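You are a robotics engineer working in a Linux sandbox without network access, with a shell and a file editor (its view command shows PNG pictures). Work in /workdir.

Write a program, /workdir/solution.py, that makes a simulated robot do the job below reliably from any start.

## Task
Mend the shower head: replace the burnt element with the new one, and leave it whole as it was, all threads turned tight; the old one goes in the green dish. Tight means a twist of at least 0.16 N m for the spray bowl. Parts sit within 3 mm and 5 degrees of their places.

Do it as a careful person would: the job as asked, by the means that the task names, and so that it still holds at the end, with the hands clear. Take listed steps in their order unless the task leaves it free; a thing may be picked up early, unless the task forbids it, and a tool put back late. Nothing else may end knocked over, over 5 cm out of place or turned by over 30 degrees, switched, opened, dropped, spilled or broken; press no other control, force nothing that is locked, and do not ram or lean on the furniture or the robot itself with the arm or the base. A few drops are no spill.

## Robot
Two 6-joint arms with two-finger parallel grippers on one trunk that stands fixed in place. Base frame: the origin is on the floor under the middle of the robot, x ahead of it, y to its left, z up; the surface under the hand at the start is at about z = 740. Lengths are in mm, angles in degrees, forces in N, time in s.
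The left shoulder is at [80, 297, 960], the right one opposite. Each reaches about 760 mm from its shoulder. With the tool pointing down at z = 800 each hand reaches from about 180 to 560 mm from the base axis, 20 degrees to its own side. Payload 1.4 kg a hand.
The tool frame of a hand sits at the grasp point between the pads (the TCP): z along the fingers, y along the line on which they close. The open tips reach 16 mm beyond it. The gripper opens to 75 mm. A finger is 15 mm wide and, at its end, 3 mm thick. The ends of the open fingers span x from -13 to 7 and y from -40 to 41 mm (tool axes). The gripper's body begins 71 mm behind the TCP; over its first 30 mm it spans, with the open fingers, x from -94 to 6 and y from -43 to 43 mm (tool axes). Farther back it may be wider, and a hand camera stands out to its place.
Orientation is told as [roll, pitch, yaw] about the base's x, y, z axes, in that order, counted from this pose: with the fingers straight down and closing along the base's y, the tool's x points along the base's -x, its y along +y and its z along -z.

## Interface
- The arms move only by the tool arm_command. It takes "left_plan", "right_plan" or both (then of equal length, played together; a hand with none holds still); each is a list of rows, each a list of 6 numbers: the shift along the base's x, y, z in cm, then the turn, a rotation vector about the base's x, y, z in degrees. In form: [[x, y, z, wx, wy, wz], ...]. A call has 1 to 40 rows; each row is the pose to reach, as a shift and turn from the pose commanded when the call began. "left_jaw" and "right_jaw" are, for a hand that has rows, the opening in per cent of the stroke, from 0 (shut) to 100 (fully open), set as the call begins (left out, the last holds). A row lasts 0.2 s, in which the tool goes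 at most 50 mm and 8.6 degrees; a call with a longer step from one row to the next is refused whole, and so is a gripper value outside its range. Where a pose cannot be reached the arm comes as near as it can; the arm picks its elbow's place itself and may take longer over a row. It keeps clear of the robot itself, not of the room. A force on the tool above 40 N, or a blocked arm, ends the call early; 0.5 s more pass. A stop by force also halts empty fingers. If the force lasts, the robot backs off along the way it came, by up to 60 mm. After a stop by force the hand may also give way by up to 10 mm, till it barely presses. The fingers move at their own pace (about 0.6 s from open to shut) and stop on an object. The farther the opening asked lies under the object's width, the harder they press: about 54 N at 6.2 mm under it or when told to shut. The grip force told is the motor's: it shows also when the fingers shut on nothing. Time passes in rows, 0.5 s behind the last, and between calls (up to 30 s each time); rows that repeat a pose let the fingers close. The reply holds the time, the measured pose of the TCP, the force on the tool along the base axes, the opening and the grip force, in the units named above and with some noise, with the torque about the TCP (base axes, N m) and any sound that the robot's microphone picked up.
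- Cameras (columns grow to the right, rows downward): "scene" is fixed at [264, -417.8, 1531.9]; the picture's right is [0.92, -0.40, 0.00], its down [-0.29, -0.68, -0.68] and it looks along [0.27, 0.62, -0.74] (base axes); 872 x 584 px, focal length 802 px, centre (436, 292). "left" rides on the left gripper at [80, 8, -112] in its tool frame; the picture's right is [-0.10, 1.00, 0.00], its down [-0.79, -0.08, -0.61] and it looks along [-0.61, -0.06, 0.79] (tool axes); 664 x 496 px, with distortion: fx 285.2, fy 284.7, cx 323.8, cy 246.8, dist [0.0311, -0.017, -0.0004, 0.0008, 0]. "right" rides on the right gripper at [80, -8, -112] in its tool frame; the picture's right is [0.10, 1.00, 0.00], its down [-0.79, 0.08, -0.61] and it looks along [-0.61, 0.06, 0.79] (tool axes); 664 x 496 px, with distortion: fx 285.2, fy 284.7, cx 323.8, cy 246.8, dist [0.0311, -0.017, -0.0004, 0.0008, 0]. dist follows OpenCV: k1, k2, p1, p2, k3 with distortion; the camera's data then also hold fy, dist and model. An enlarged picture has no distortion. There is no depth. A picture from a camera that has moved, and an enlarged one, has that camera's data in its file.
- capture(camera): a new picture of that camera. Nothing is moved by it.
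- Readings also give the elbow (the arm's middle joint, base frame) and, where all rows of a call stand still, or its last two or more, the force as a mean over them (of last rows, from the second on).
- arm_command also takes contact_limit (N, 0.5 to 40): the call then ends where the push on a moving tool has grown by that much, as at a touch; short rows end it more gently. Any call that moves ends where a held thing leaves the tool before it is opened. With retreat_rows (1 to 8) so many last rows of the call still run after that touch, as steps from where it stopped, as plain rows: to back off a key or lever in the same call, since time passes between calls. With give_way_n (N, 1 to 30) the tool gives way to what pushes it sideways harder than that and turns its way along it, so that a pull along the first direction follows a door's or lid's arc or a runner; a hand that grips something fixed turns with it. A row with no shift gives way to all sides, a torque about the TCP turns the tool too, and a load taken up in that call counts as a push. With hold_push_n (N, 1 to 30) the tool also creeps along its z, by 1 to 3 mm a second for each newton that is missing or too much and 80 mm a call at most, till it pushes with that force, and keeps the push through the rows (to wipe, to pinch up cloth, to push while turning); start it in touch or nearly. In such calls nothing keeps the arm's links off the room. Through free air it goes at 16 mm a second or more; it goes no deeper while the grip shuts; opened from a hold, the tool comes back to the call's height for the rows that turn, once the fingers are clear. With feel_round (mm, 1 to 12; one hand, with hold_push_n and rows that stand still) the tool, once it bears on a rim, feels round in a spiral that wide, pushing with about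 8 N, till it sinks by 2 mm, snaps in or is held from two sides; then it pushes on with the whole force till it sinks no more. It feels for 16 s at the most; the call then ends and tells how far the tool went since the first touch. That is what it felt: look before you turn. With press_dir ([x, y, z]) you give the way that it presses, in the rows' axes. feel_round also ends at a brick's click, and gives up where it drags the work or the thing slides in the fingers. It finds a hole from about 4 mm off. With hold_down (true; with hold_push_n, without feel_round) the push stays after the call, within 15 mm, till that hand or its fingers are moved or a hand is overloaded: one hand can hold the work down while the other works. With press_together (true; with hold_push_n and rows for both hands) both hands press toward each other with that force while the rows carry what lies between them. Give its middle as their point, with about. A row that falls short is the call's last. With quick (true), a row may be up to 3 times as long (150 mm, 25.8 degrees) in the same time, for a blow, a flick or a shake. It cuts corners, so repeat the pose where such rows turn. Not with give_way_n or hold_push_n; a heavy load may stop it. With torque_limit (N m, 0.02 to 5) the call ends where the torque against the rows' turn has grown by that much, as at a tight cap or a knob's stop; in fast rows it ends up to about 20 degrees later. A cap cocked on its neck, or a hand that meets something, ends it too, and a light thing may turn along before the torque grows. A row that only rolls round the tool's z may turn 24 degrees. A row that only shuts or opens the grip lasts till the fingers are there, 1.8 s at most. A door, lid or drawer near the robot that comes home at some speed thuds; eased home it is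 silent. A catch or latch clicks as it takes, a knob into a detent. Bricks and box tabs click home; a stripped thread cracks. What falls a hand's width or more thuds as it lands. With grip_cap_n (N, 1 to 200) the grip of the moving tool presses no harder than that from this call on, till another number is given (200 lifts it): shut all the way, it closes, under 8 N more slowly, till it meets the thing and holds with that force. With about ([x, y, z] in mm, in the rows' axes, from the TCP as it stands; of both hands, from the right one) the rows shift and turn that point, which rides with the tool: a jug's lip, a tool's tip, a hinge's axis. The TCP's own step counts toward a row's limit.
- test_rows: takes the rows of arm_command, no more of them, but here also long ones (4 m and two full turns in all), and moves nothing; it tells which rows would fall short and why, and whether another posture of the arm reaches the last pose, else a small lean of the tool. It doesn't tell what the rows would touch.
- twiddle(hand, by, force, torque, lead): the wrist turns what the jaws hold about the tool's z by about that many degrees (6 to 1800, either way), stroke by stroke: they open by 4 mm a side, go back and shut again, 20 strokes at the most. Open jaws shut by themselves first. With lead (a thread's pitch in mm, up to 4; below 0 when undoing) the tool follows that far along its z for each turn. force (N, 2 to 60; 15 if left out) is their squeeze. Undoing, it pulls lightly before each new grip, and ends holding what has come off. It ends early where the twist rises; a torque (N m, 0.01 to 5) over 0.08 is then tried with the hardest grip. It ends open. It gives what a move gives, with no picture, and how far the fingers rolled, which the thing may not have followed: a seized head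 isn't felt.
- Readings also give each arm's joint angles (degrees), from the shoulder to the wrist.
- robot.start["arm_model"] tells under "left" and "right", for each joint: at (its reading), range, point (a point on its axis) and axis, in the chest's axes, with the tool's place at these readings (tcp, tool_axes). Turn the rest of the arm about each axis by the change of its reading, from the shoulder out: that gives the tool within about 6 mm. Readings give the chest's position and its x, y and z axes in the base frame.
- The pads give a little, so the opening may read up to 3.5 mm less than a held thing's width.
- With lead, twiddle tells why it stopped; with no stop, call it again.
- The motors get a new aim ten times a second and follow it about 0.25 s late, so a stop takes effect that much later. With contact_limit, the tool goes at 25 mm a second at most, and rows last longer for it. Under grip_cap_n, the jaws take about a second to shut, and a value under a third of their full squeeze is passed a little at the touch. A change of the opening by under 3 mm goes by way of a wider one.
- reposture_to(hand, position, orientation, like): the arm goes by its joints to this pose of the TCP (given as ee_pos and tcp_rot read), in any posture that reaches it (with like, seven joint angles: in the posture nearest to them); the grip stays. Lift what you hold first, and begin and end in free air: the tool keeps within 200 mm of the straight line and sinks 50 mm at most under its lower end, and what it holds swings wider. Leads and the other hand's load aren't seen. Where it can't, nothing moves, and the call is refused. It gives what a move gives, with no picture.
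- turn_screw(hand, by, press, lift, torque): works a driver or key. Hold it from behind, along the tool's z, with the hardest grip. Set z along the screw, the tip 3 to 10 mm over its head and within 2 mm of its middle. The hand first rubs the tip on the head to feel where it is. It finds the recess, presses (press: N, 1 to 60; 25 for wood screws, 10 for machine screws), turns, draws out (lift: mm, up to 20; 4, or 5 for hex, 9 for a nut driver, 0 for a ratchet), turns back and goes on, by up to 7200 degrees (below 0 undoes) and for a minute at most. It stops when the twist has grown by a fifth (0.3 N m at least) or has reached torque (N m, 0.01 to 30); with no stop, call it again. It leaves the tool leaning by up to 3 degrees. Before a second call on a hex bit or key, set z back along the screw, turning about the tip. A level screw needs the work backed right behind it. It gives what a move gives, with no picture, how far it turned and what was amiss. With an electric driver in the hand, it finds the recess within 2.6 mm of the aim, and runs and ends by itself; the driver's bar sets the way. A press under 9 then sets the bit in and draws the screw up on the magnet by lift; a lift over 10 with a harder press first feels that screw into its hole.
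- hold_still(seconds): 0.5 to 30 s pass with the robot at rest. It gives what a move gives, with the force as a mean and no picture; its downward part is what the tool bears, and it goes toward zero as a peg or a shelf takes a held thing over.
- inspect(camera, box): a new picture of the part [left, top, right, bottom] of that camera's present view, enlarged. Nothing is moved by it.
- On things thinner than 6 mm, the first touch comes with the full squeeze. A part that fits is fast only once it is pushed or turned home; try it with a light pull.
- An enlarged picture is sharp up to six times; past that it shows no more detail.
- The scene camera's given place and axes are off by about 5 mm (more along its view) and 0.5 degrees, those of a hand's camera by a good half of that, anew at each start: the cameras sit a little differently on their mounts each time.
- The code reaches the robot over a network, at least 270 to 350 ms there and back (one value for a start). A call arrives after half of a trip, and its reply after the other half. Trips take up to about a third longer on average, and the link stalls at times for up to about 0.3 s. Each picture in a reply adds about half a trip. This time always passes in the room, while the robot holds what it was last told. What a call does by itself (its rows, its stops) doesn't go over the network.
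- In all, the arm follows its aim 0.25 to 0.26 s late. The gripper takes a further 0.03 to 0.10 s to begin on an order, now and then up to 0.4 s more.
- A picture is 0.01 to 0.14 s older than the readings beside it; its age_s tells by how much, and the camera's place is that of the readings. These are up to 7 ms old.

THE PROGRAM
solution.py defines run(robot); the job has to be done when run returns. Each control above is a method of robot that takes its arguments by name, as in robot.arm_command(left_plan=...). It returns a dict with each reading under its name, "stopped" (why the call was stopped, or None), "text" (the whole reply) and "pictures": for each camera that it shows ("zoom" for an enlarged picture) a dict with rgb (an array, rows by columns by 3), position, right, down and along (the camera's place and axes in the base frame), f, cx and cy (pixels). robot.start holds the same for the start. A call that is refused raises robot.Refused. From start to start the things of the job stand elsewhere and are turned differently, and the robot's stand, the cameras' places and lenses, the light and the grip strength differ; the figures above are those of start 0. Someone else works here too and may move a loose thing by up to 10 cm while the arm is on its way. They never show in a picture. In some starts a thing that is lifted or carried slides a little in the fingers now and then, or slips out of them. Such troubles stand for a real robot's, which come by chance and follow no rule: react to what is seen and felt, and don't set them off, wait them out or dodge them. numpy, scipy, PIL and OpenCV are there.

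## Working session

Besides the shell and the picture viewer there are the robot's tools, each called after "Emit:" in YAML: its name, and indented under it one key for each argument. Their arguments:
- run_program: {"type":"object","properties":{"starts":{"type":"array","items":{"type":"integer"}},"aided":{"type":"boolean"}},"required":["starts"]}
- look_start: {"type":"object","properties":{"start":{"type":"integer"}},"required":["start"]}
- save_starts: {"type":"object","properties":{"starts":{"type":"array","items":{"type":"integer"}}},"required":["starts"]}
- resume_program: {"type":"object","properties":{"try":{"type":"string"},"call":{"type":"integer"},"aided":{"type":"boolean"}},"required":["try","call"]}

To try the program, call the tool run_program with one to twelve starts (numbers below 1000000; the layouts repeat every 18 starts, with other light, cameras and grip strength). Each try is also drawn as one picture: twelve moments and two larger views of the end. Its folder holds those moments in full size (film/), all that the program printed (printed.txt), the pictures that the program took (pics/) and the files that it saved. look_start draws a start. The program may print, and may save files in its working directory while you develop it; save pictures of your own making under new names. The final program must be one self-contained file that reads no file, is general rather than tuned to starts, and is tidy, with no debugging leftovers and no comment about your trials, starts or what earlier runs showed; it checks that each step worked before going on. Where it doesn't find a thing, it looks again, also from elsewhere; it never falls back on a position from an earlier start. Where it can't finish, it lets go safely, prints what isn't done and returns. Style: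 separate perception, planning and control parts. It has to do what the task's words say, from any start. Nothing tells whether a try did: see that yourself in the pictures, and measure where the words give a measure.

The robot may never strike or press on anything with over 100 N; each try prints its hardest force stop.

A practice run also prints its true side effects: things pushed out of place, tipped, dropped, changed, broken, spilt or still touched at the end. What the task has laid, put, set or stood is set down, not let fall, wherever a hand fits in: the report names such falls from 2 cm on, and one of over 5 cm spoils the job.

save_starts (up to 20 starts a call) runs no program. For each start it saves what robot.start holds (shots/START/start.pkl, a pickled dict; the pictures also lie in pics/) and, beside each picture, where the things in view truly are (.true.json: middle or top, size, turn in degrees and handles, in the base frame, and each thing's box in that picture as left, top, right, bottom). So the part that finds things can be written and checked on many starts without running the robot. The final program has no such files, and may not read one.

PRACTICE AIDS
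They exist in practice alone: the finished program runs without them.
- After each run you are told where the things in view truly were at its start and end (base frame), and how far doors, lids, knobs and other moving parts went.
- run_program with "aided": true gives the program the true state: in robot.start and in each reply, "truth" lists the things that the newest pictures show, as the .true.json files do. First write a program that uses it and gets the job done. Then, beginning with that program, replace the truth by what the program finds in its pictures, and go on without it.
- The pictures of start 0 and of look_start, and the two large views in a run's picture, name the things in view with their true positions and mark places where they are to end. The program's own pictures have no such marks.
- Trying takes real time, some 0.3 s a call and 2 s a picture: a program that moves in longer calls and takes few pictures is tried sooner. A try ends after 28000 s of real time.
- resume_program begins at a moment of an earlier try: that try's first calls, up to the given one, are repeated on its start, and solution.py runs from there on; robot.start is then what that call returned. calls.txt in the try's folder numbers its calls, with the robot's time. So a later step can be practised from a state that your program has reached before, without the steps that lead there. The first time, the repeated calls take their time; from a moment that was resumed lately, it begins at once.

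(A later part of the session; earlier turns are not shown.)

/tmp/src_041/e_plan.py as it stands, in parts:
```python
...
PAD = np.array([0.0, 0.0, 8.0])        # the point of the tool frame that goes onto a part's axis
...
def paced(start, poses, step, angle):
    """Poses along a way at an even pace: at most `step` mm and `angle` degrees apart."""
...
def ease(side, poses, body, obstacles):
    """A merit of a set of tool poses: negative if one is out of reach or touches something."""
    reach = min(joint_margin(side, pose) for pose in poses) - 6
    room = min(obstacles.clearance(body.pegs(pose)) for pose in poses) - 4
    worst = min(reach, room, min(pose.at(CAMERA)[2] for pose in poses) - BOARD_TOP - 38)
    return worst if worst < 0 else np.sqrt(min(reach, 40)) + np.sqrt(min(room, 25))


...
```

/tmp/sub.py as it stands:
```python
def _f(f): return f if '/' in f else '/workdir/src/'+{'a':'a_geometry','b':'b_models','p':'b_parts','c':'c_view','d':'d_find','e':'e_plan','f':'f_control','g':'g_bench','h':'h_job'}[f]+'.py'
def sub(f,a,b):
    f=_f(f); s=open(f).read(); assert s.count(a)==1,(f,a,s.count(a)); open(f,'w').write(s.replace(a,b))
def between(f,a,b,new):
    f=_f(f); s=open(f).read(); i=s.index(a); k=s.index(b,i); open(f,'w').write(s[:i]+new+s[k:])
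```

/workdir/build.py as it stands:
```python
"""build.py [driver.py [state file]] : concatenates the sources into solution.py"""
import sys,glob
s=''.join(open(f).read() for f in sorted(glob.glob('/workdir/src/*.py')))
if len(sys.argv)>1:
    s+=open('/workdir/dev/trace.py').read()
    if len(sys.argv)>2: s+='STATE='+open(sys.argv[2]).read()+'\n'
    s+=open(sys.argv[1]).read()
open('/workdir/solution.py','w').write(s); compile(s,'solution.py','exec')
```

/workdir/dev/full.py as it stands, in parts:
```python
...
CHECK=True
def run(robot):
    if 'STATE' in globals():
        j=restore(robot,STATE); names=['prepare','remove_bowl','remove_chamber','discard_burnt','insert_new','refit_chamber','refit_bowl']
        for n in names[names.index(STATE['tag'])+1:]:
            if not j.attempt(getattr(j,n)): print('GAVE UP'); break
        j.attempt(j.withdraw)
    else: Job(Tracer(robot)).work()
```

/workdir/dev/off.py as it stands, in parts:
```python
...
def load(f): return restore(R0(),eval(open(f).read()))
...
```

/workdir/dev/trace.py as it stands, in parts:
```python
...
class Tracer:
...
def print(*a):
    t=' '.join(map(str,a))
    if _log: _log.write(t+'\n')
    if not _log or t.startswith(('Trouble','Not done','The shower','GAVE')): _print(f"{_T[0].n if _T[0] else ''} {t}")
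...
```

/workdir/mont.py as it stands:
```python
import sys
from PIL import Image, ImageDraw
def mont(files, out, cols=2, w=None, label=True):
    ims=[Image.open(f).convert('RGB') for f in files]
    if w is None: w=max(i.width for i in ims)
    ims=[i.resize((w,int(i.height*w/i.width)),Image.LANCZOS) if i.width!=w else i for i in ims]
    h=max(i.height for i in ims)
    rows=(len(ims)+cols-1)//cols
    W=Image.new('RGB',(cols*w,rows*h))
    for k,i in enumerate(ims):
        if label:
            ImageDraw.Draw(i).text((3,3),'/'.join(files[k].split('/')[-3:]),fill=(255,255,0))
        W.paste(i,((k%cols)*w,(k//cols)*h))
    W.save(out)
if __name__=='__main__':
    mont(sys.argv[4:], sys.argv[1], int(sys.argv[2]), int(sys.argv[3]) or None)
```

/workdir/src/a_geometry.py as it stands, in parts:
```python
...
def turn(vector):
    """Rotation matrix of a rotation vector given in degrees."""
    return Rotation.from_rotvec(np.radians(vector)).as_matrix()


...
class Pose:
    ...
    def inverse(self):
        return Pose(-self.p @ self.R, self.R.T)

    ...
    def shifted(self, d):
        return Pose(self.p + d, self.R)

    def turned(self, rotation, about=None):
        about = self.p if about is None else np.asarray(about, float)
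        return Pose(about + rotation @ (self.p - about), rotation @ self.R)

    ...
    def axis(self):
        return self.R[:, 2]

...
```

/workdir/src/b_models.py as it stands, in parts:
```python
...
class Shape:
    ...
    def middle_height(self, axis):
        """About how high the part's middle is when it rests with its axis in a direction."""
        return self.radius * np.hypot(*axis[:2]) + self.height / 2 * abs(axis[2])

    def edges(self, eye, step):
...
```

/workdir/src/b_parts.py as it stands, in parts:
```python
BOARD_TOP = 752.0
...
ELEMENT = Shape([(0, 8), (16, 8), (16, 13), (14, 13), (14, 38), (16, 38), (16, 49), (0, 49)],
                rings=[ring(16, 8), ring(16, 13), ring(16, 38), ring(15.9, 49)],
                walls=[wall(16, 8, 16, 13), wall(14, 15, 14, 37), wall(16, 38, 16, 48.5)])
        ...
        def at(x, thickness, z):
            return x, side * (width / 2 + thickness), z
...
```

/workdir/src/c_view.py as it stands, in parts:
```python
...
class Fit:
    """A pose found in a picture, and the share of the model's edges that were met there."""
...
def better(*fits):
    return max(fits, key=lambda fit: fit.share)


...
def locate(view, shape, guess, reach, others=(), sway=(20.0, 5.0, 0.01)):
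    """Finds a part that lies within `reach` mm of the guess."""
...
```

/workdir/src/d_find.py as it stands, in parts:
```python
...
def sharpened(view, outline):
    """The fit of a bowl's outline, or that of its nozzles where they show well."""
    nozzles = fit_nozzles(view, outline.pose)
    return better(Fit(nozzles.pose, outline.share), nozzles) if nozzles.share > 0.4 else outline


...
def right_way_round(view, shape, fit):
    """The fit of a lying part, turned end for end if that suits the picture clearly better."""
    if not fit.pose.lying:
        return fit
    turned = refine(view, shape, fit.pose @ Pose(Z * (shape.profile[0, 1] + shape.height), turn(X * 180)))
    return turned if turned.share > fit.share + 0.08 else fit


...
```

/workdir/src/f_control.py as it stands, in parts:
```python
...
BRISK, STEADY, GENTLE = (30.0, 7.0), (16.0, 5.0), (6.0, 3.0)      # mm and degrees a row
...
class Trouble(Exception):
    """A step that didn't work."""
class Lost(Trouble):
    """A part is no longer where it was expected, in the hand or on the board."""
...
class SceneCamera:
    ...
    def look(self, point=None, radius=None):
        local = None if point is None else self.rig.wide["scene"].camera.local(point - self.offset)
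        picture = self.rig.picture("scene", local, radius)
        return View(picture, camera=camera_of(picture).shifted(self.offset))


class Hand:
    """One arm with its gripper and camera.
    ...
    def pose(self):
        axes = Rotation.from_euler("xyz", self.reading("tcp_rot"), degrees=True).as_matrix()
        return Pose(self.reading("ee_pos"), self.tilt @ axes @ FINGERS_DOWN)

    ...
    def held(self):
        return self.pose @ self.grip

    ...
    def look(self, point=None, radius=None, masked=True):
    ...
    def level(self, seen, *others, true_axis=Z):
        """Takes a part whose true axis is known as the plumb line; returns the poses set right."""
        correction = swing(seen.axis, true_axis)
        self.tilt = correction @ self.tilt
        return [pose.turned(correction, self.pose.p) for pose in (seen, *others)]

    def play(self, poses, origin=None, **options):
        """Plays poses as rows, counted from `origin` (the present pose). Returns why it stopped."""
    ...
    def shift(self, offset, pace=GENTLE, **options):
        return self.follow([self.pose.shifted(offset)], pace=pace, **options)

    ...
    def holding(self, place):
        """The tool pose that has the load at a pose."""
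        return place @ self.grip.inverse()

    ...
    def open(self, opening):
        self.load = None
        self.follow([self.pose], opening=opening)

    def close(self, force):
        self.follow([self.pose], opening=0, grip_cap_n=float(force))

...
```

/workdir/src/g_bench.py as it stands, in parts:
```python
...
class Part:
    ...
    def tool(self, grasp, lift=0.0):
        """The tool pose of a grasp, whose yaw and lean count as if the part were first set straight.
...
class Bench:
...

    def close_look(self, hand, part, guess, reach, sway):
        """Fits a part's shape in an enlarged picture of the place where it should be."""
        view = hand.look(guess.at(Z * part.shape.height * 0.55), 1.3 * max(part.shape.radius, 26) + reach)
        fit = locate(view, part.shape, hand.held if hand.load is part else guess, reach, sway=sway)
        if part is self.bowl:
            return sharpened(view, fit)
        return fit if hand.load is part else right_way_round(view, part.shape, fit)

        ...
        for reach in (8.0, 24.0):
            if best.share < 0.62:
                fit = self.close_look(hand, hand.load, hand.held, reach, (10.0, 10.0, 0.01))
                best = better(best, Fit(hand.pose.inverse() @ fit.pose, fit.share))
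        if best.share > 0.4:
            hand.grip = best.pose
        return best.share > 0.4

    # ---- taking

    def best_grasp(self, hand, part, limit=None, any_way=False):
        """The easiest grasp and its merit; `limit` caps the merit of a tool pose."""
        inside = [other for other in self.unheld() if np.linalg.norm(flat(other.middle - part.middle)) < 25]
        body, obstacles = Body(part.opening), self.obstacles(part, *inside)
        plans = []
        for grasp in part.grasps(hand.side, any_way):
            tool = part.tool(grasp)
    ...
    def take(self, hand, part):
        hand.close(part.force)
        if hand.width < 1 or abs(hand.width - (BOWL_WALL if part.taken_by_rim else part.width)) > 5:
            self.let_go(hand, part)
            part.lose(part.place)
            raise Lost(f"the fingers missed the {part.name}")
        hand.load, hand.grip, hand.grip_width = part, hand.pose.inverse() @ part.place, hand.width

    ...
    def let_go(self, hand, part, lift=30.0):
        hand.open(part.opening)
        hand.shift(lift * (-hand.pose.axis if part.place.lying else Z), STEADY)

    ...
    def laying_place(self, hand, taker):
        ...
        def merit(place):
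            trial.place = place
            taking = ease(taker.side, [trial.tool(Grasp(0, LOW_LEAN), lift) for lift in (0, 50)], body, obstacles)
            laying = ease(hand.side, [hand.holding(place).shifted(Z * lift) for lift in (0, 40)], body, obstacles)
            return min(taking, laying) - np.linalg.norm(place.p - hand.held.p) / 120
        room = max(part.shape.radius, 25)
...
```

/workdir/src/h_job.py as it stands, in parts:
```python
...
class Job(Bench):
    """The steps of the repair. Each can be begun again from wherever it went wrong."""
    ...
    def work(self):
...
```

Emit:
resume_program:
  try: "041_start114"
  call: 92
  aided: true

```text
start 114: the program ran to its end; ended at 673 s after 68 calls; force stops 0; side effects: none; picture: runs/046_start114/film.png
truly, at the start (base frame, mm): new element middle [610.0, 122.0, 776.0], turned 146.0 degrees; spray bowl middle [525.0, 240.0, 824.0], turned -90.0 degrees; scrap dish top [525.0, -25.0, 756.0], turned -90.0 degrees; shower housing middle [556.0, 240.0, 774.0], turned -90.0 degrees; green dish middle [525.0, -25.0, 763.0], turned -90.0 degrees; shower work board middle [585.0, 240.0, 761.0], turned -90.0 degrees
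truly, at the end (base frame, mm): heating chamber middle [524.0, 239.0, 810.0], turned -89.0 degrees; new element middle [610.0, 122.0, 776.0], turned 146.0 degrees; spray bowl middle [389.0, 418.0, 780.0], turned 102.0 degrees; scrap dish top [525.0, -25.0, 756.0], turned -90.0 degrees
34 Trouble: the spray bowl isn't where it was
41 Trouble: the spray bowl isn't where it was
47 Trouble: the spray bowl isn't where it was
53 Trouble: the spray bowl isn't where it was
59 Trouble: the spray bowl isn't where it was
65 Trouble: the spray bowl isn't where it was
71 Trouble: the spray bowl isn't where it was
77 Trouble: the spray bowl isn't where it was
```

```bash
cd /workdir; grep -v "inspect\|dots" runs/046_start114/log.txt | cut -c1-300 | head -60;  R=runs/046_start114; python mont.py pics/m.png 4 480 $(ls $R/fit*.jpg | head -16)
```

```text
##### remove_bowl t=0 undone=900
[11] capture {'camera': 'scene'}
      resting BOWL at [592.9 412.2 752. ] p=[599.7 426.4 809.5] tilt=[  0.4  -0.1 -57.3] share=1.00 n=296
      TRUE [('spray bowl', [603.0, 427.0, 788.0], 174.0, 180)]
    hunt ('spray bowl', array([592.1, 406.6, 788.4]), array([  0.4,  -0.1, -57.3]), None)
    best_grasp ('left', 'spray bowl', (Grasp(yaw=np.float64(6.347803380219993), lean=48, hold=7, aside=np.float64(-54.7)), np.float64(11.32455532033676)))
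    best_grasp ('left', 'spray bowl', (Grasp(yaw=np.float64(6.347803380219993), lean=48, hold=7, aside=np.float64(-54.7)), np.float64(11.32455532033676)))
    best_grasp ('right', 'spray bowl', (Grasp(yaw=np.float64(28.03869761788311), lean=48, hold=7, aside=np.float64(-54.7)), np.float64(-195.73147040332753)))
    best_grasp ('left', 'spray bowl', (Grasp(yaw=np.float64(6.347803380219993), lean=48, hold=7, aside=np.float64(-54.7)), np.float64(11.32455532033676)))
[13] t=291.9 arm_ left 18 [ 428.7 -151.9  -92.2   23.7  -37.9  -52.7] {'left_jaw': 100.0} -> p=[588.1, 348.7, 869.5] r=[-0.3, -47.5, 5.4] F=[-4.5, 0.1, 0.2] Tz=-0.02 w=74.7 g=0.0 
      fit BOWL p=[601.4 426.8 825.8] d=[ 9.6 20.   1.3] tilt=[  2.1   0.4 -57.3] yaw=179.9 share=0.48 n=81
[15] t=296.4 arm_ left 11 [ 13.3  22.9 -23.8   0.6  -2.5   1.1] {'left_jaw': 76.0} -> p=[602.2, 371.7, 846.0] r=[0.2, -50.0, 6.9] F=[-2.8, -0.3, 1.6] Tz=0.0 w=57.3 g=0.0 
      fit BOWL p=[604.7 429.2 822.1] d=[ 3.3  2.4 -3.7] tilt=[ -0.1  -0.6 -57.3] yaw=179.9 share=0.96 n=275
[17] t=299.9 arm_ left 8 [ 2.7  2.3 -2.9 -1.   2.1 -0.7] {'left_jaw': 76.0} -> p=[607.8, 375.8, 845.4] r=[-1.2, -48.9, 7.5] F=[-3.7, -1.3, 0.5] Tz=0.02 w=57.3 g=0.0 
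      fit BOWL p=[604.6 429.1 822.2] d=[-0.1 -0.1  0.1] tilt=[ -0.1  -0.7 -57.3] yaw=179.9 share=0.95 n=261
[19] t=303.6 arm_ left 9 [-3.1 -1.7 -2.3 -0.   1.1 -0.2] {'left_jaw': 76.0} -> p=[602.1, 373.4, 841.0] r=[-1.2, -47.0, 7.3] F=[-1.6, 1.3, 1.0] Tz=-0.01 w=57.3 g=0.0 
      fit BOWL p=[605.2 427.5 822.3] d=[ 0.7 -1.6  0. ] tilt=[ -0.1  -0.7 -57.3] yaw=179.9 share=0.96 n=281
[21] t=307.5 arm_ left 9 [ 2.9 -1.   2.9  0.2 -0.8 -0.1] {'left_jaw': 76.0} -> p=[605.3, 372.0, 844.1] r=[-1.1, -47.7, 7.0] F=[-0.3, 0.9, 2.1] Tz=0.05 w=57.3 g=0.0 
      fit BOWL p=[605.1 426.8 822.2] d=[-0.1 -0.7 -0.1] tilt=[ -0.1  -0.7 -57.3] yaw=179.9 share=0.96 n=281
[23] t=310.9 arm_ left 8 [ -0.2  -0.2 -22.8   0.   -0.1   0.1]  -> p=[604.2, 371.1, 820.9] r=[-1.1, -47.5, 6.9] F=[-4.5, -0.3, 0.7] Tz=0.04 w=57.3 g=0.1 
      fit BOWL p=[605.4 427.  822.2] d=[0.2 0.2 0. ] tilt=[  0.   -0.7 -57.3] yaw=179.9 share=0.88 n=244
[25] t=315.3 arm_ left 2 [0. 0. 0. 0. 0. 0.] {'grip_cap_n': 40.0, 'left_jaw': 0.0} -> p=[606.6, 372.8, 822.5] r=[-0.3, -48.2, 6.3] F=[-1.4, 0.4, 2.2] Tz=0.06 w=3.6 g=34.3 
      TRUE [('spray bowl', [603.0, 427.0, 788.0], 175.0, 179)]
    take ('spray bowl', 900, None)
[26] t=322.6 arm_ left 25 [-161.3  -28.6   26.7   34.    72.3  -53.2]  -> p=[448.1, 340.2, 846.4] r=[-0.3, 26.6, -56.1] F=[-5.2, 0.5, -0.8] Tz=0.03 w=2.0 g=32.5 
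      fit BOWL p=[490.2 373.4 835. ] d=[-2.9  4.3 -7.2] tilt=[-30.3  45.4 -17.3] yaw=103.3 share=0.49 n=121
      fit BOWL p=[490.  373.8 834.6] d=[-3.   4.2 -7.1] tilt=[-30.2  46.1 -15.5] yaw=100.9 share=0.31 n=64
[29] t=326.3 arm_ left 3 [ 1.5 -1.5 -6.2  3.3  2.4  0.1]  -> p=[449.6, 338.2, 839.4] r=[-1.3, 30.4, -56.8] F=[-4.3, 1.7, 2.5] Tz=-0.01 w=2.0 g=32.5 
[30] t=330.8 arm_ left 18 [0. 0. 0. 0. 0. 0.] {'hold_push_n': 2.0, 'press_dir': [0.0, 0.0, -1.0]} -> p=[449.8, 338.6, 839.6] r=[-1.4, 30.5, -56.8] F=[0.6, 0.3, 3.1] Tz=0.04 w=2.0 g=32.7 
[31] t=332.5 arm_ left 2 [0. 0. 0. 0. 0. 0.] {'left_jaw': 65.33333333333333} -> p=[448.6, 340.2, 840.9] r=[-1.2, 31.4, -56.8] F=[-1.5, -0.3, 0.0] Tz=0.01 w=49.4 g=0.1 
[32] t=333.8 arm_ left 3 [  9.1 -12.7  25.6   0.    0.    0. ]  -> p=[452.8, 334.1, 853.4] r=[-1.0, 31.5, -57.1] F=[-3.4, 0.0, 0.7] Tz=-0.01 w=49.4 g=0.1 ['left hand out of reach, approached as far as the arm can: row 2 (row 2: joint 4 at its end (1 is at the shoulder); short by 14.0 mm and 0.0 degr
      fit BOWL p=[481.1 360.  825.1] d=[-10.7 -12.7  -2.1] tilt=[-30.1  46.9 -13.4] yaw=94.9 share=0.15 n=40
      fit BOWL p=[473.1 358.7 806.1] d=[-18.6 -14.  -21. ] tilt=[-32.5  44.7 -15.3] yaw=98.6 share=0.21 n=41
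Trouble: the spray bowl isn't where it was
[35] t=337.2 arm_ left 9 [ 20.9 -30.  104.7   0.    0.    0. ]  -> p=[449.0, 333.9, 858.0] r=[-1.2, 31.6, -57.2] F=[5.5, -0.9, -0.2] Tz=-0.03 w=49.4 g=0.0 ['left hand out of reach, approached as far as the arm can: row 1 (row 1: joint 4 at its end (1 is at the shoulder); short by 9.0 mm and 0.0 degr
[36] t=342.9 arm_ left 23 [-284.   166.1  102.     2.5  -43.5  112.3] {'left_jaw': 100.0} -> p=[163.9, 500.0, 962.5] r=[0.9, -4.3, 59.5] F=[1.1, 2.6, -0.1] Tz=-0.02 w=74.8 g=0.1 
[37] capture {'camera': 'scene'}
      resting BOWL at [378.4 383.1 752. ] p=[366.6 412.1 797.2] tilt=[ 29.    1.4 -49.4] share=0.73 n=214
      TRUE [('spray bowl', [389.0, 418.0, 780.0], 102.0, 150)]
    hunt ('spray bowl', array([375.9, 355. , 811.4]), array([ 29. ,   1.4, -49.4]), None)
    best_grasp ('left', 'spray bowl', (Grasp(yaw=np.float64(-29.696143587852298), lean=48, hold=7, aside=np.float64(54.7)), np.float64(9.570346504078035)))
    best_grasp ('left', 'spray bowl', (Grasp(yaw=np.float64(-29.696143587852298), lean=48, hold=7, aside=np.float64(54.7)), np.float64(9.570346504078035)))
    best_grasp ('right', 'spray bowl', (Grasp(yaw=np.float64(30.53294355443164), lean=48, hold=7, aside=np.float64(-54.7)), np.float64(9.037444488415455)))
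    best_grasp ('left', 'spray bowl', (Grasp(yaw=np.float64(-29.696143587852298), lean=48, hold=7, aside=np.float64(54.7)), np.float64(9.570346504078035)))
[39] t=383.8 arm_ left 19 [213.2 -95.5 -64.1  36.2 -69.9 -83.4] {'left_jaw': 100.0} -> p=[377.6, 407.4, 896.2] r=[43.6, -68.7, -67.4] F=[-0.3, -0.5, 1.0] Tz=0.05 w=74.8 g=0.0 
      fit BOWL p=[388.1 385.7 856.3] d=[30.4 31.6 13.9] tilt=[ 32.5   7.7 -46.6] yaw=-179.9 share=0.23 n=37
      fit BOWL p=[398.3 383.5 855.2] d=[40.6 29.4 12.7] tilt=[ 32.7   9.8 -46. ] yaw=179.9 share=0.23 n=34
Trouble: the spray bowl isn't where it was
[42] t=390.9 arm_ left 19 [-213.7   92.5   62.7  -36.4   69.2   82.7] {'left_jaw': 100.0} -> p=[167.1, 498.2, 961.4] r=[-0.6, -5.9, 59.0] F=[-0.7, -1.8, -1.5] Tz=-0.02 w=74.8 g=0.1 
[43] capture {'camera': 'scene'}
      resting BOWL at [378.4 383.1 752. ] p=[366.6 412.1 797.2] tilt=[ 29.    1.4 -49.4] share=0.73 n=215
      TRUE [('spray bowl', [389.0, 418.0, 780.0], 102.0, 150)]
    hunt ('spray bowl', array([375.9, 355. , 811.4]), array([ 29. ,   1.4, -49.4]), None)
    best_grasp ('left', 'spray bowl', (Grasp(yaw=np.float64(-29.696145420043727), lean=48, hold=7, aside=np.float64(54.7)), np.float64(9.57055854574579)))
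    best_grasp ('left', 'spray bowl', (Grasp(yaw=np.float64(-29.696145420043727), lean=48, hold=7, aside=np.float64(54.7)), np.float64(9.57055854574579)))
    best_grasp ('right', 'spray bowl', (Grasp(yaw=np.float64(30.53290413645847), lean=48, hold=7, aside=np.float64(-54.7)), np.float64(9.037112957375864)))
    best_grasp ('left', 'spray bowl', (Grasp(yaw=np.float64(-29.696145420043727), lean=48, hold=7, aside=np.float64(54.7)), np.float64(9.57055854574579)))
[45] t=429.9 arm_ left 19 [210.  -93.7 -63.   36.7 -67.9 -82.2] {'left_jaw': 100.0} -> p=[373.7, 404.7, 895.9] r=[42.0, -68.0, -64.8] F=[-0.7, 0.0, 1.9] Tz=0.04 w=74.8 g=0.1 
      fit BOWL p=[397.5 378.5 857.9] d=[39.9 24.4 15.4] tilt=[ 33.5   7.6 -45.9] yaw=180.0 share=0.17 n=28
      fit BOWL p=[397.4 378.9 856.5] d=[39.7 24.8 14.1] tilt=[ 33.8   9.6 -45.2] yaw=179.8 share=0.23 n=35
```

View /workdir/pics/m.png

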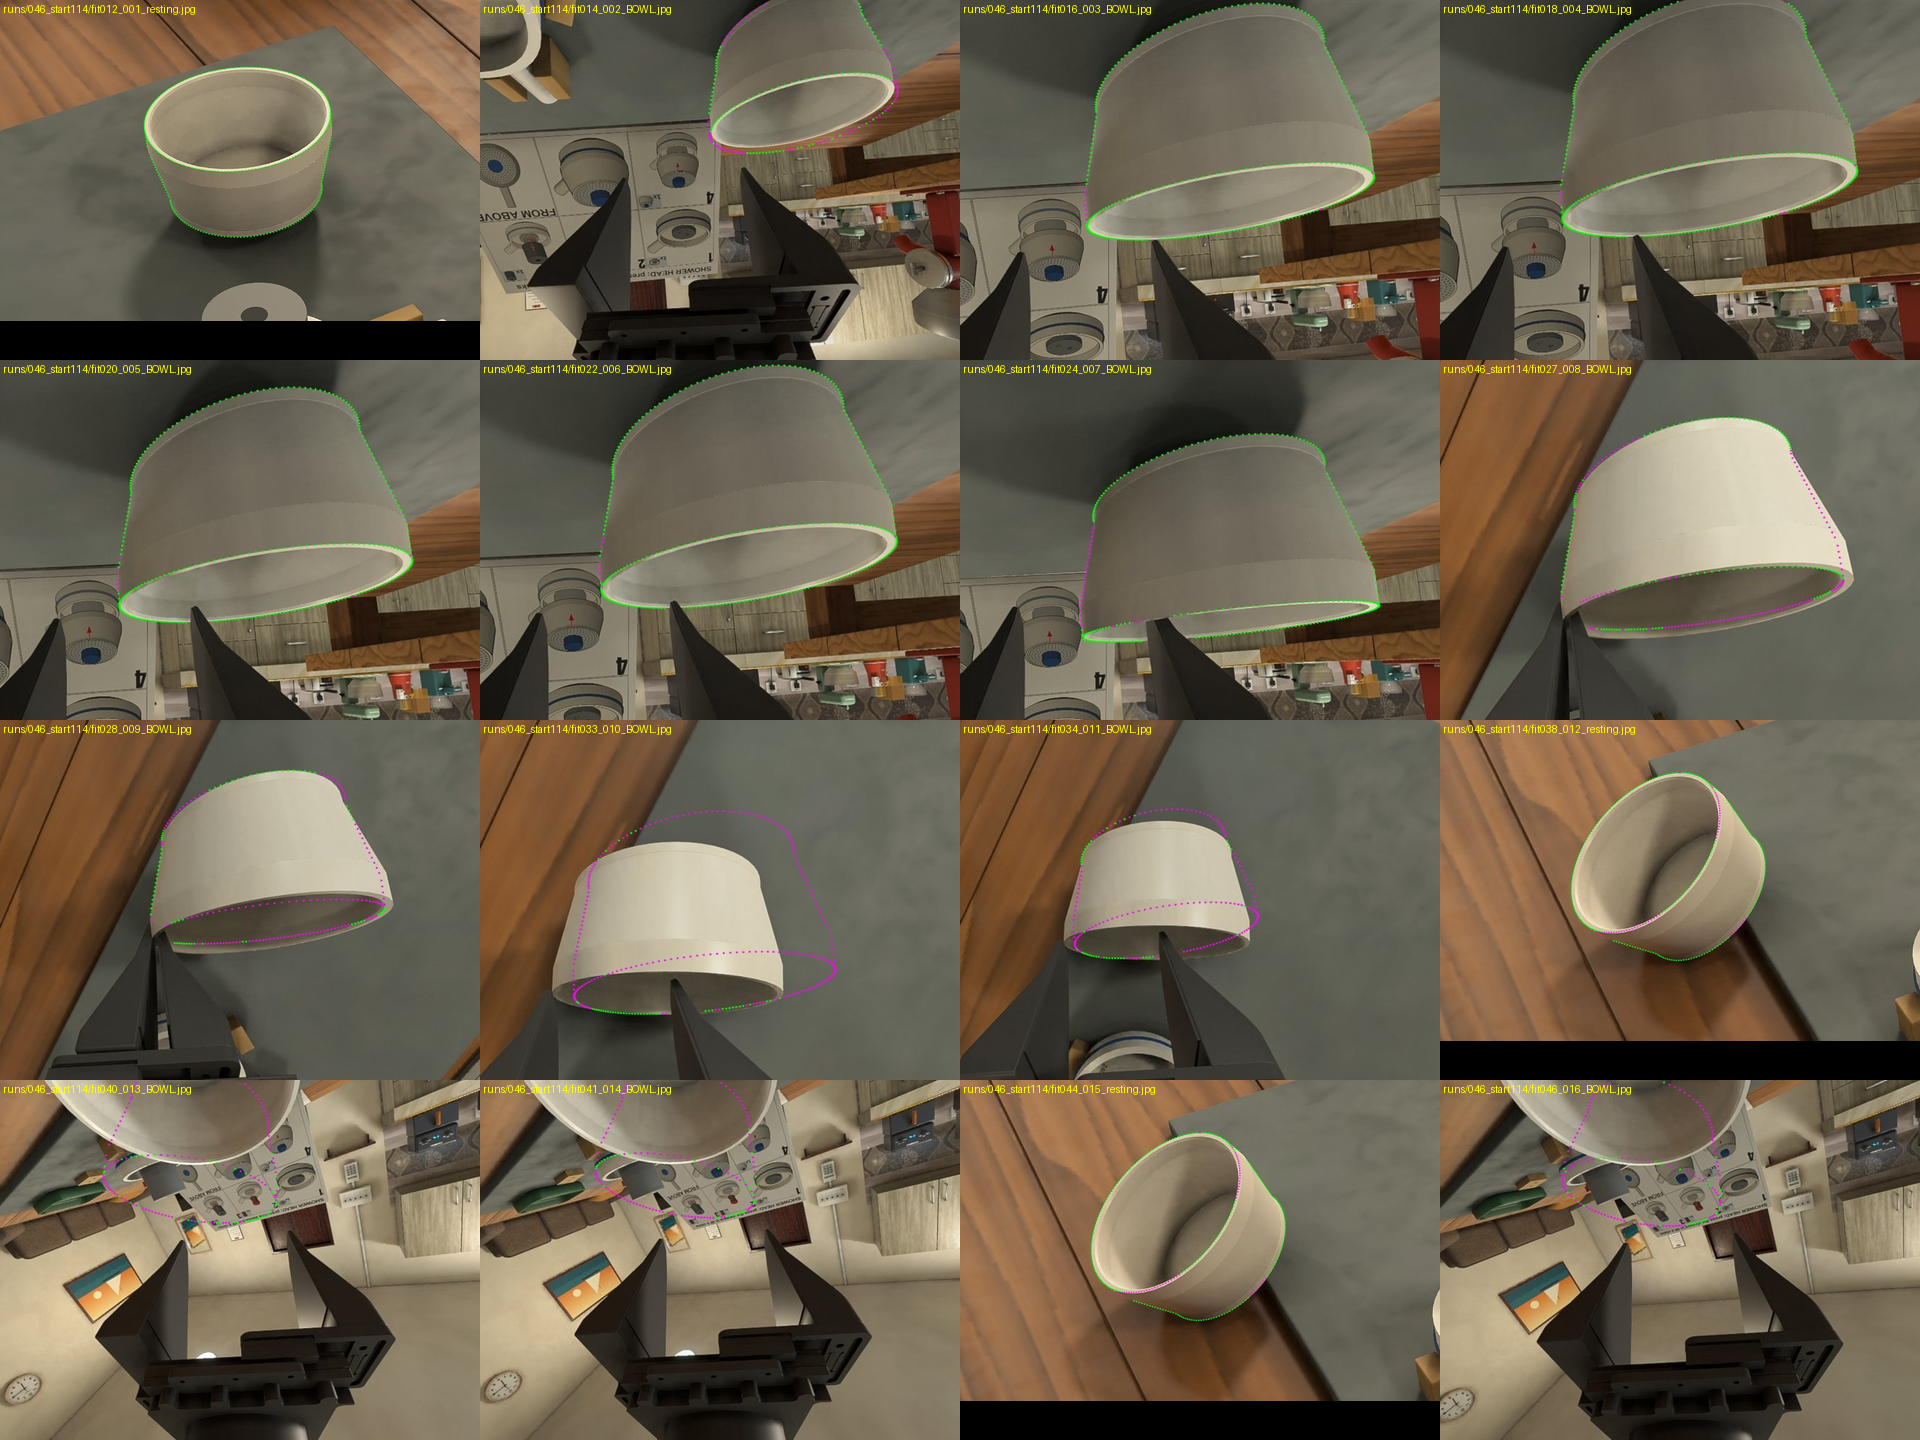

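```bash
cd /workdir; cat > /tmp/e1.py <<'E'
exec(open('/tmp/sub.py').read())
sub('b','''        """About how high the part's middle is when it rests with its axis in a direction."""
        return self.radius * np.hypot(*axis[:2]) + self.height / 2 * abs(axis[2])
''','''        """How high the part's middle is when it rests with its axis in a direction."""
        depths = np.vstack([self.profile, (0, 0)]) @ [np.hypot(*axis[:2]), -axis[2]]
        return depths.max() + self.height / 2 * axis[2]
''')
between('g','''    def close_look(self''','''    # ---- taking''','''    def close_look(self, hand, part, guesses, reach, sway):
        """Fits a part's shape in an enlarged picture of the place where it should be."""
        view = hand.look(guesses[0].at(Z * part.shape.height * 0.55), 1.3 * max(part.shape.radius, 26) + reach)
        fit = max((locate(view, part.shape, guess, reach, sway=sway) for guess in guesses), key=lambda fit: fit.count)
        if part is self.bowl:
            return sharpened(view, fit)
        return fit if hand.load is part else right_way_round(view, part.shape, fit)

    def sight(self, hand, part, reach=8.0):
        """Looks at a part near its last place and notes where it is."""
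        for wider in (0, 20):
            fit = self.close_look(hand, part, [part.place], reach + wider, (20.0, 5.0, 0.01))
            if fit.share > 0.45:
                break
        else:
            part.missing = True
            raise Lost(f"the {part.name} isn't where it was")
        believed, part.place = part.place, hand.level(fit.pose)[0] if fit.pose.tilt < 8 else fit.pose
        if part.place.axis @ believed.axis < 0:
            raise Trouble(f"the {part.name} lies the other way round")

    def check_grip(self, hand):
        """Looks how the held part sits, which may have slid or swung in the fingers; tells whether it was seen."""
        best = Fit(None)
        for reach, swings in ((8.0, [0]), (24.0, [0, -10, 10, -20, 20])):
            if best.share < 0.62:
                guesses = [hand.pose @ hand.grip.turned(turn(Y * angle), PAD) for angle in swings]
                fit = self.close_look(hand, hand.load, guesses, reach, (10.0, 10.0, 0.01))
                best = better(best, Fit(hand.pose.inverse() @ fit.pose, fit.share))
        if best.share > 0.4:
            hand.grip = best.pose
        return best.share > 0.4

''')
E
python /tmp/e1.py; git diff 2>/dev/null | head -0; grep -n "hand.held if hand.load is part else guess" src/*.py /tmp/src_041/*.py
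```

```text
/tmp/src_041/g_bench.py:199:        fit = locate(view, part.shape, hand.held if hand.load is part else guess, reach, sway=sway)
```

```bash
cd /workdir; cat > /tmp/e1.py <<'E'
exec(open('/tmp/sub.py').read())
between('g','''    def close_look(self''','''    # ---- taking''','''    def close_look(self, hand, part, place, reach):
        """An enlarged picture of the place where a part should be."""
        return hand.look(place.at(Z * part.shape.height * 0.55), 1.3 * max(part.shape.radius, 26) + reach)

    def sight(self, hand, part, reach=8.0):
        """Looks at a part near its last place and notes where it is."""
        for span in (reach, reach + 20):
            view = self.close_look(hand, part, part.place, span)
            fit = right_way_round(view, part.shape, locate(view, part.shape, part.place, span))
            fit = sharpened(view, fit) if part is self.bowl else fit
            if fit.share > 0.45:
                break
        else:
            part.missing = True
            raise Lost(f"the {part.name} isn't where it was")
        believed, part.place = part.place, hand.level(fit.pose)[0] if fit.pose.tilt < 8 else fit.pose
        if part.place.axis @ believed.axis < 0:
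            raise Trouble(f"the {part.name} lies the other way round")

    def check_grip(self, hand):
        """Notes how the held part sits, as it may slide or swing in the fingers; tells whether it was seen."""
        part, best = hand.load, Fit(None)
        for reach, swings in ((8.0, [0]), (24.0, [0, -10, 10, -20, 20])):
            if best.share < 0.62:
                view = self.close_look(hand, part, hand.held, reach)
                guesses = [hand.pose @ hand.grip.turned(turn(Y * angle), PAD) for angle in swings]
                fit = better(*(locate(view, part.shape, guess, reach, sway=(10.0, 10.0, 0.01)) for guess in guesses))
                fit = sharpened(view, fit) if part is self.bowl else fit
                best = better(best, Fit(hand.pose.inverse() @ fit.pose, fit.share))
        if best.share > 0.4:
            hand.grip = best.pose
        return best.share > 0.4

''')
sub('g','''        hand.open(part.opening)
        hand.shift(lift''','''        hand.open(10 if hand.load and hand.grip_width < 8 else part.opening)
        hand.shift(lift''')
sub('g','''            laying = ease(hand.side, [hand.holding(place).shifted(Z * lift) for lift in (0, 40)], body, obstacles)
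''','''            tool = hand.holding(place)
            laying = ease(hand.side, [tool, tool.shifted(Z * 40), tool.shifted(Z * 10 - 40 * tool.axis)], body, obstacles)
''')
sub('g','''        hand.close(part.force)
''','''        hand.close(60 if part.taken_by_rim else part.force)
''')
E
python /tmp/e1.py; awk 'length>120{print FILENAME": "FNR": "length}' src/*.py
```

```text
src/g_bench.py: 344: 122
```

```bash
cd /workdir; cat > /tmp/e1.py <<'E'
exec(open('/tmp/sub.py').read())
sub('g','''            tool = hand.holding(place)
            laying = ease(hand.side, [tool, tool.shifted(Z * 40), tool.shifted(Z * 10 - 40 * tool.axis)], body, obstacles)
''','''            tool = hand.holding(place)
            laying = ease(hand.side, [tool.shifted(d) for d in (0, Z * 40, Z * 10 - 40 * tool.axis)], body, obstacles)
''')
s=open('/workdir/dev/full.py').read()
s=s[:s.index('def run(robot)')]+'''
import sys as _sys
_D={'step':None,'todo':set(),'rng':None}
_att2=Job.attempt
def _attempt2(self,step):
    _D['step']=step.__name__
    return _att2(self,step)
Job.attempt=_attempt2
_follow=Hand.follow
def _dropping(self,*legs,pace=STEADY,origin=None,opening=None,**options):
    caller=_sys._getframe(1).f_code.co_name
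    rng=_D['rng']
    if self.load and _D['step'] in _D['todo'] and caller in('travel','hop') and self.held.p[2]>BOARD_TOP+(50 if self.load.shape is not ELEMENT else 5) and rng.random()<(0.65 if caller=='travel' else 0.4):
        rows=[self.pose]
        for leg in legs: rows+=paced(rows[-1],leg,*pace)
        k=int(rng.integers(1,len(rows)))
        _D['todo'].discard(_D['step'])
        self.play(rows[1:k+1])
        print('FORCED DROP',self.load.name,'row',k,'of',len(rows),self.held.p)
        self.play([self.pose]*2,**{f'{self.side}_jaw':min(100,(self.width+7)/.75)})
        return _follow(self,[self.pose],opening=0,grip_cap_n=15.0)
    return _follow(self,*legs,pace=pace,origin=origin,opening=opening,**options)
Hand.follow=_dropping
def run(robot):
    rng=_D['rng']=np.random.default_rng(int(abs(sum(robot.start['left_joint angles'])*10+sum(robot.start['pictures']['scene']['position'])*1000))+SEED)
    _D['todo']=set(rng.choice(STEPS,NDROP,replace=False))
    print('DROPS',_D['todo'])
    Job(Tracer(robot)).work()
SEED=0; NDROP=3
STEPS=['remove_bowl','remove_chamber','discard_burnt','insert_new','refit_chamber','refit_bowl']
'''
open('/workdir/dev/drops.py','w').write(s)
E
python /tmp/e1.py; python - <<'E'
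import pickle
s=pickle.load(open('/workdir/shots/0/start.pkl','rb')); print(s.keys())
E
cat dev/rev.py
```

```text
dict_keys(['stopped', 'text', 'time', 'left_ee_pos', 'left_tcp_rot', 'left_wrist_force', 'left_torque', 'left_width', 'left_grasp_force', 'left_joint angles', 'left_elbow', 'right_ee_pos', 'right_tcp_rot', 'right_wrist_force', 'right_torque', 'right_width', 'right_grasp_force', 'right_joint angles', 'right_elbow', 'chest position', 'chest axes', 'pictures', 'arm_model'])
import sys,re,os,glob,collections,numpy as np
for d in sys.argv[1:]:
  for d in sorted(glob.glob(f'/workdir/runs/{d}*')):
    f=d+'/log.txt' if os.path.exists(d+'/log.txt') else d+'/printed.txt'
    L=open(f).read().split('\n'); n=0; out=[]; sh=collections.defaultdict(list)
    for l in L:
        m=re.match(r'\[(\d+)\]',l)
        if m: n=int(m[1])
        if l.startswith('#####'): out.append(l.split()[1]+f'@{n}')
        if l.startswith(('Trouble','Not done','Traceback')): out.append(f'\n    !{n} '+l[:110])
        for h in re.findall(r"heard: ([^']*)",l): out.append(f'<{h}@{n}>')
        if 'out of reach, appr' in l: out.append(f'<reach@{n}>')
        if 'stopped in' in l and 'torque grew' not in l: out.append(f'<stop@{n}>')
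        m=None if l.startswith('PROBE') else re.search(r'F=\[([^\]]*)\]',l)
        if m and 'hold_push' not in l:
            F=np.array(eval(m[1]))
            if np.linalg.norm(F)>10: out.append(f'<F{np.linalg.norm(F):.0f}@{n}>')
        m=re.match(r'\s+(fit \w+|dots|pins|holes|resting \w+).*share=([\d.]+)',l)
        if m: sh[m[1].replace('fit ','')].append((float(m[2]),n))
    print(os.path.basename(d),' '.join(out))
    print('    min:',' '.join(f'{k}={min(v)[0]}@{min(v)[1]}' for k,v in sh.items()))
```

```bash
cd /workdir; sed -i "s/        if l.startswith(('Trouble','Not done','Traceback')): out.append(f'\\\\n    !{n} '+l\[:110\])/        if l.startswith(('Trouble','Not done','Traceback','FORCED')): out.append(f'\\\\n    !{n} '+l[:110])/" dev/rev.py; grep -n FORCED dev/rev.py; python build.py dev/drops.py
```

```text
10:        if l.startswith(('Trouble','Not done','Traceback','FORCED')): out.append(f'\n    !{n} '+l[:110])
```

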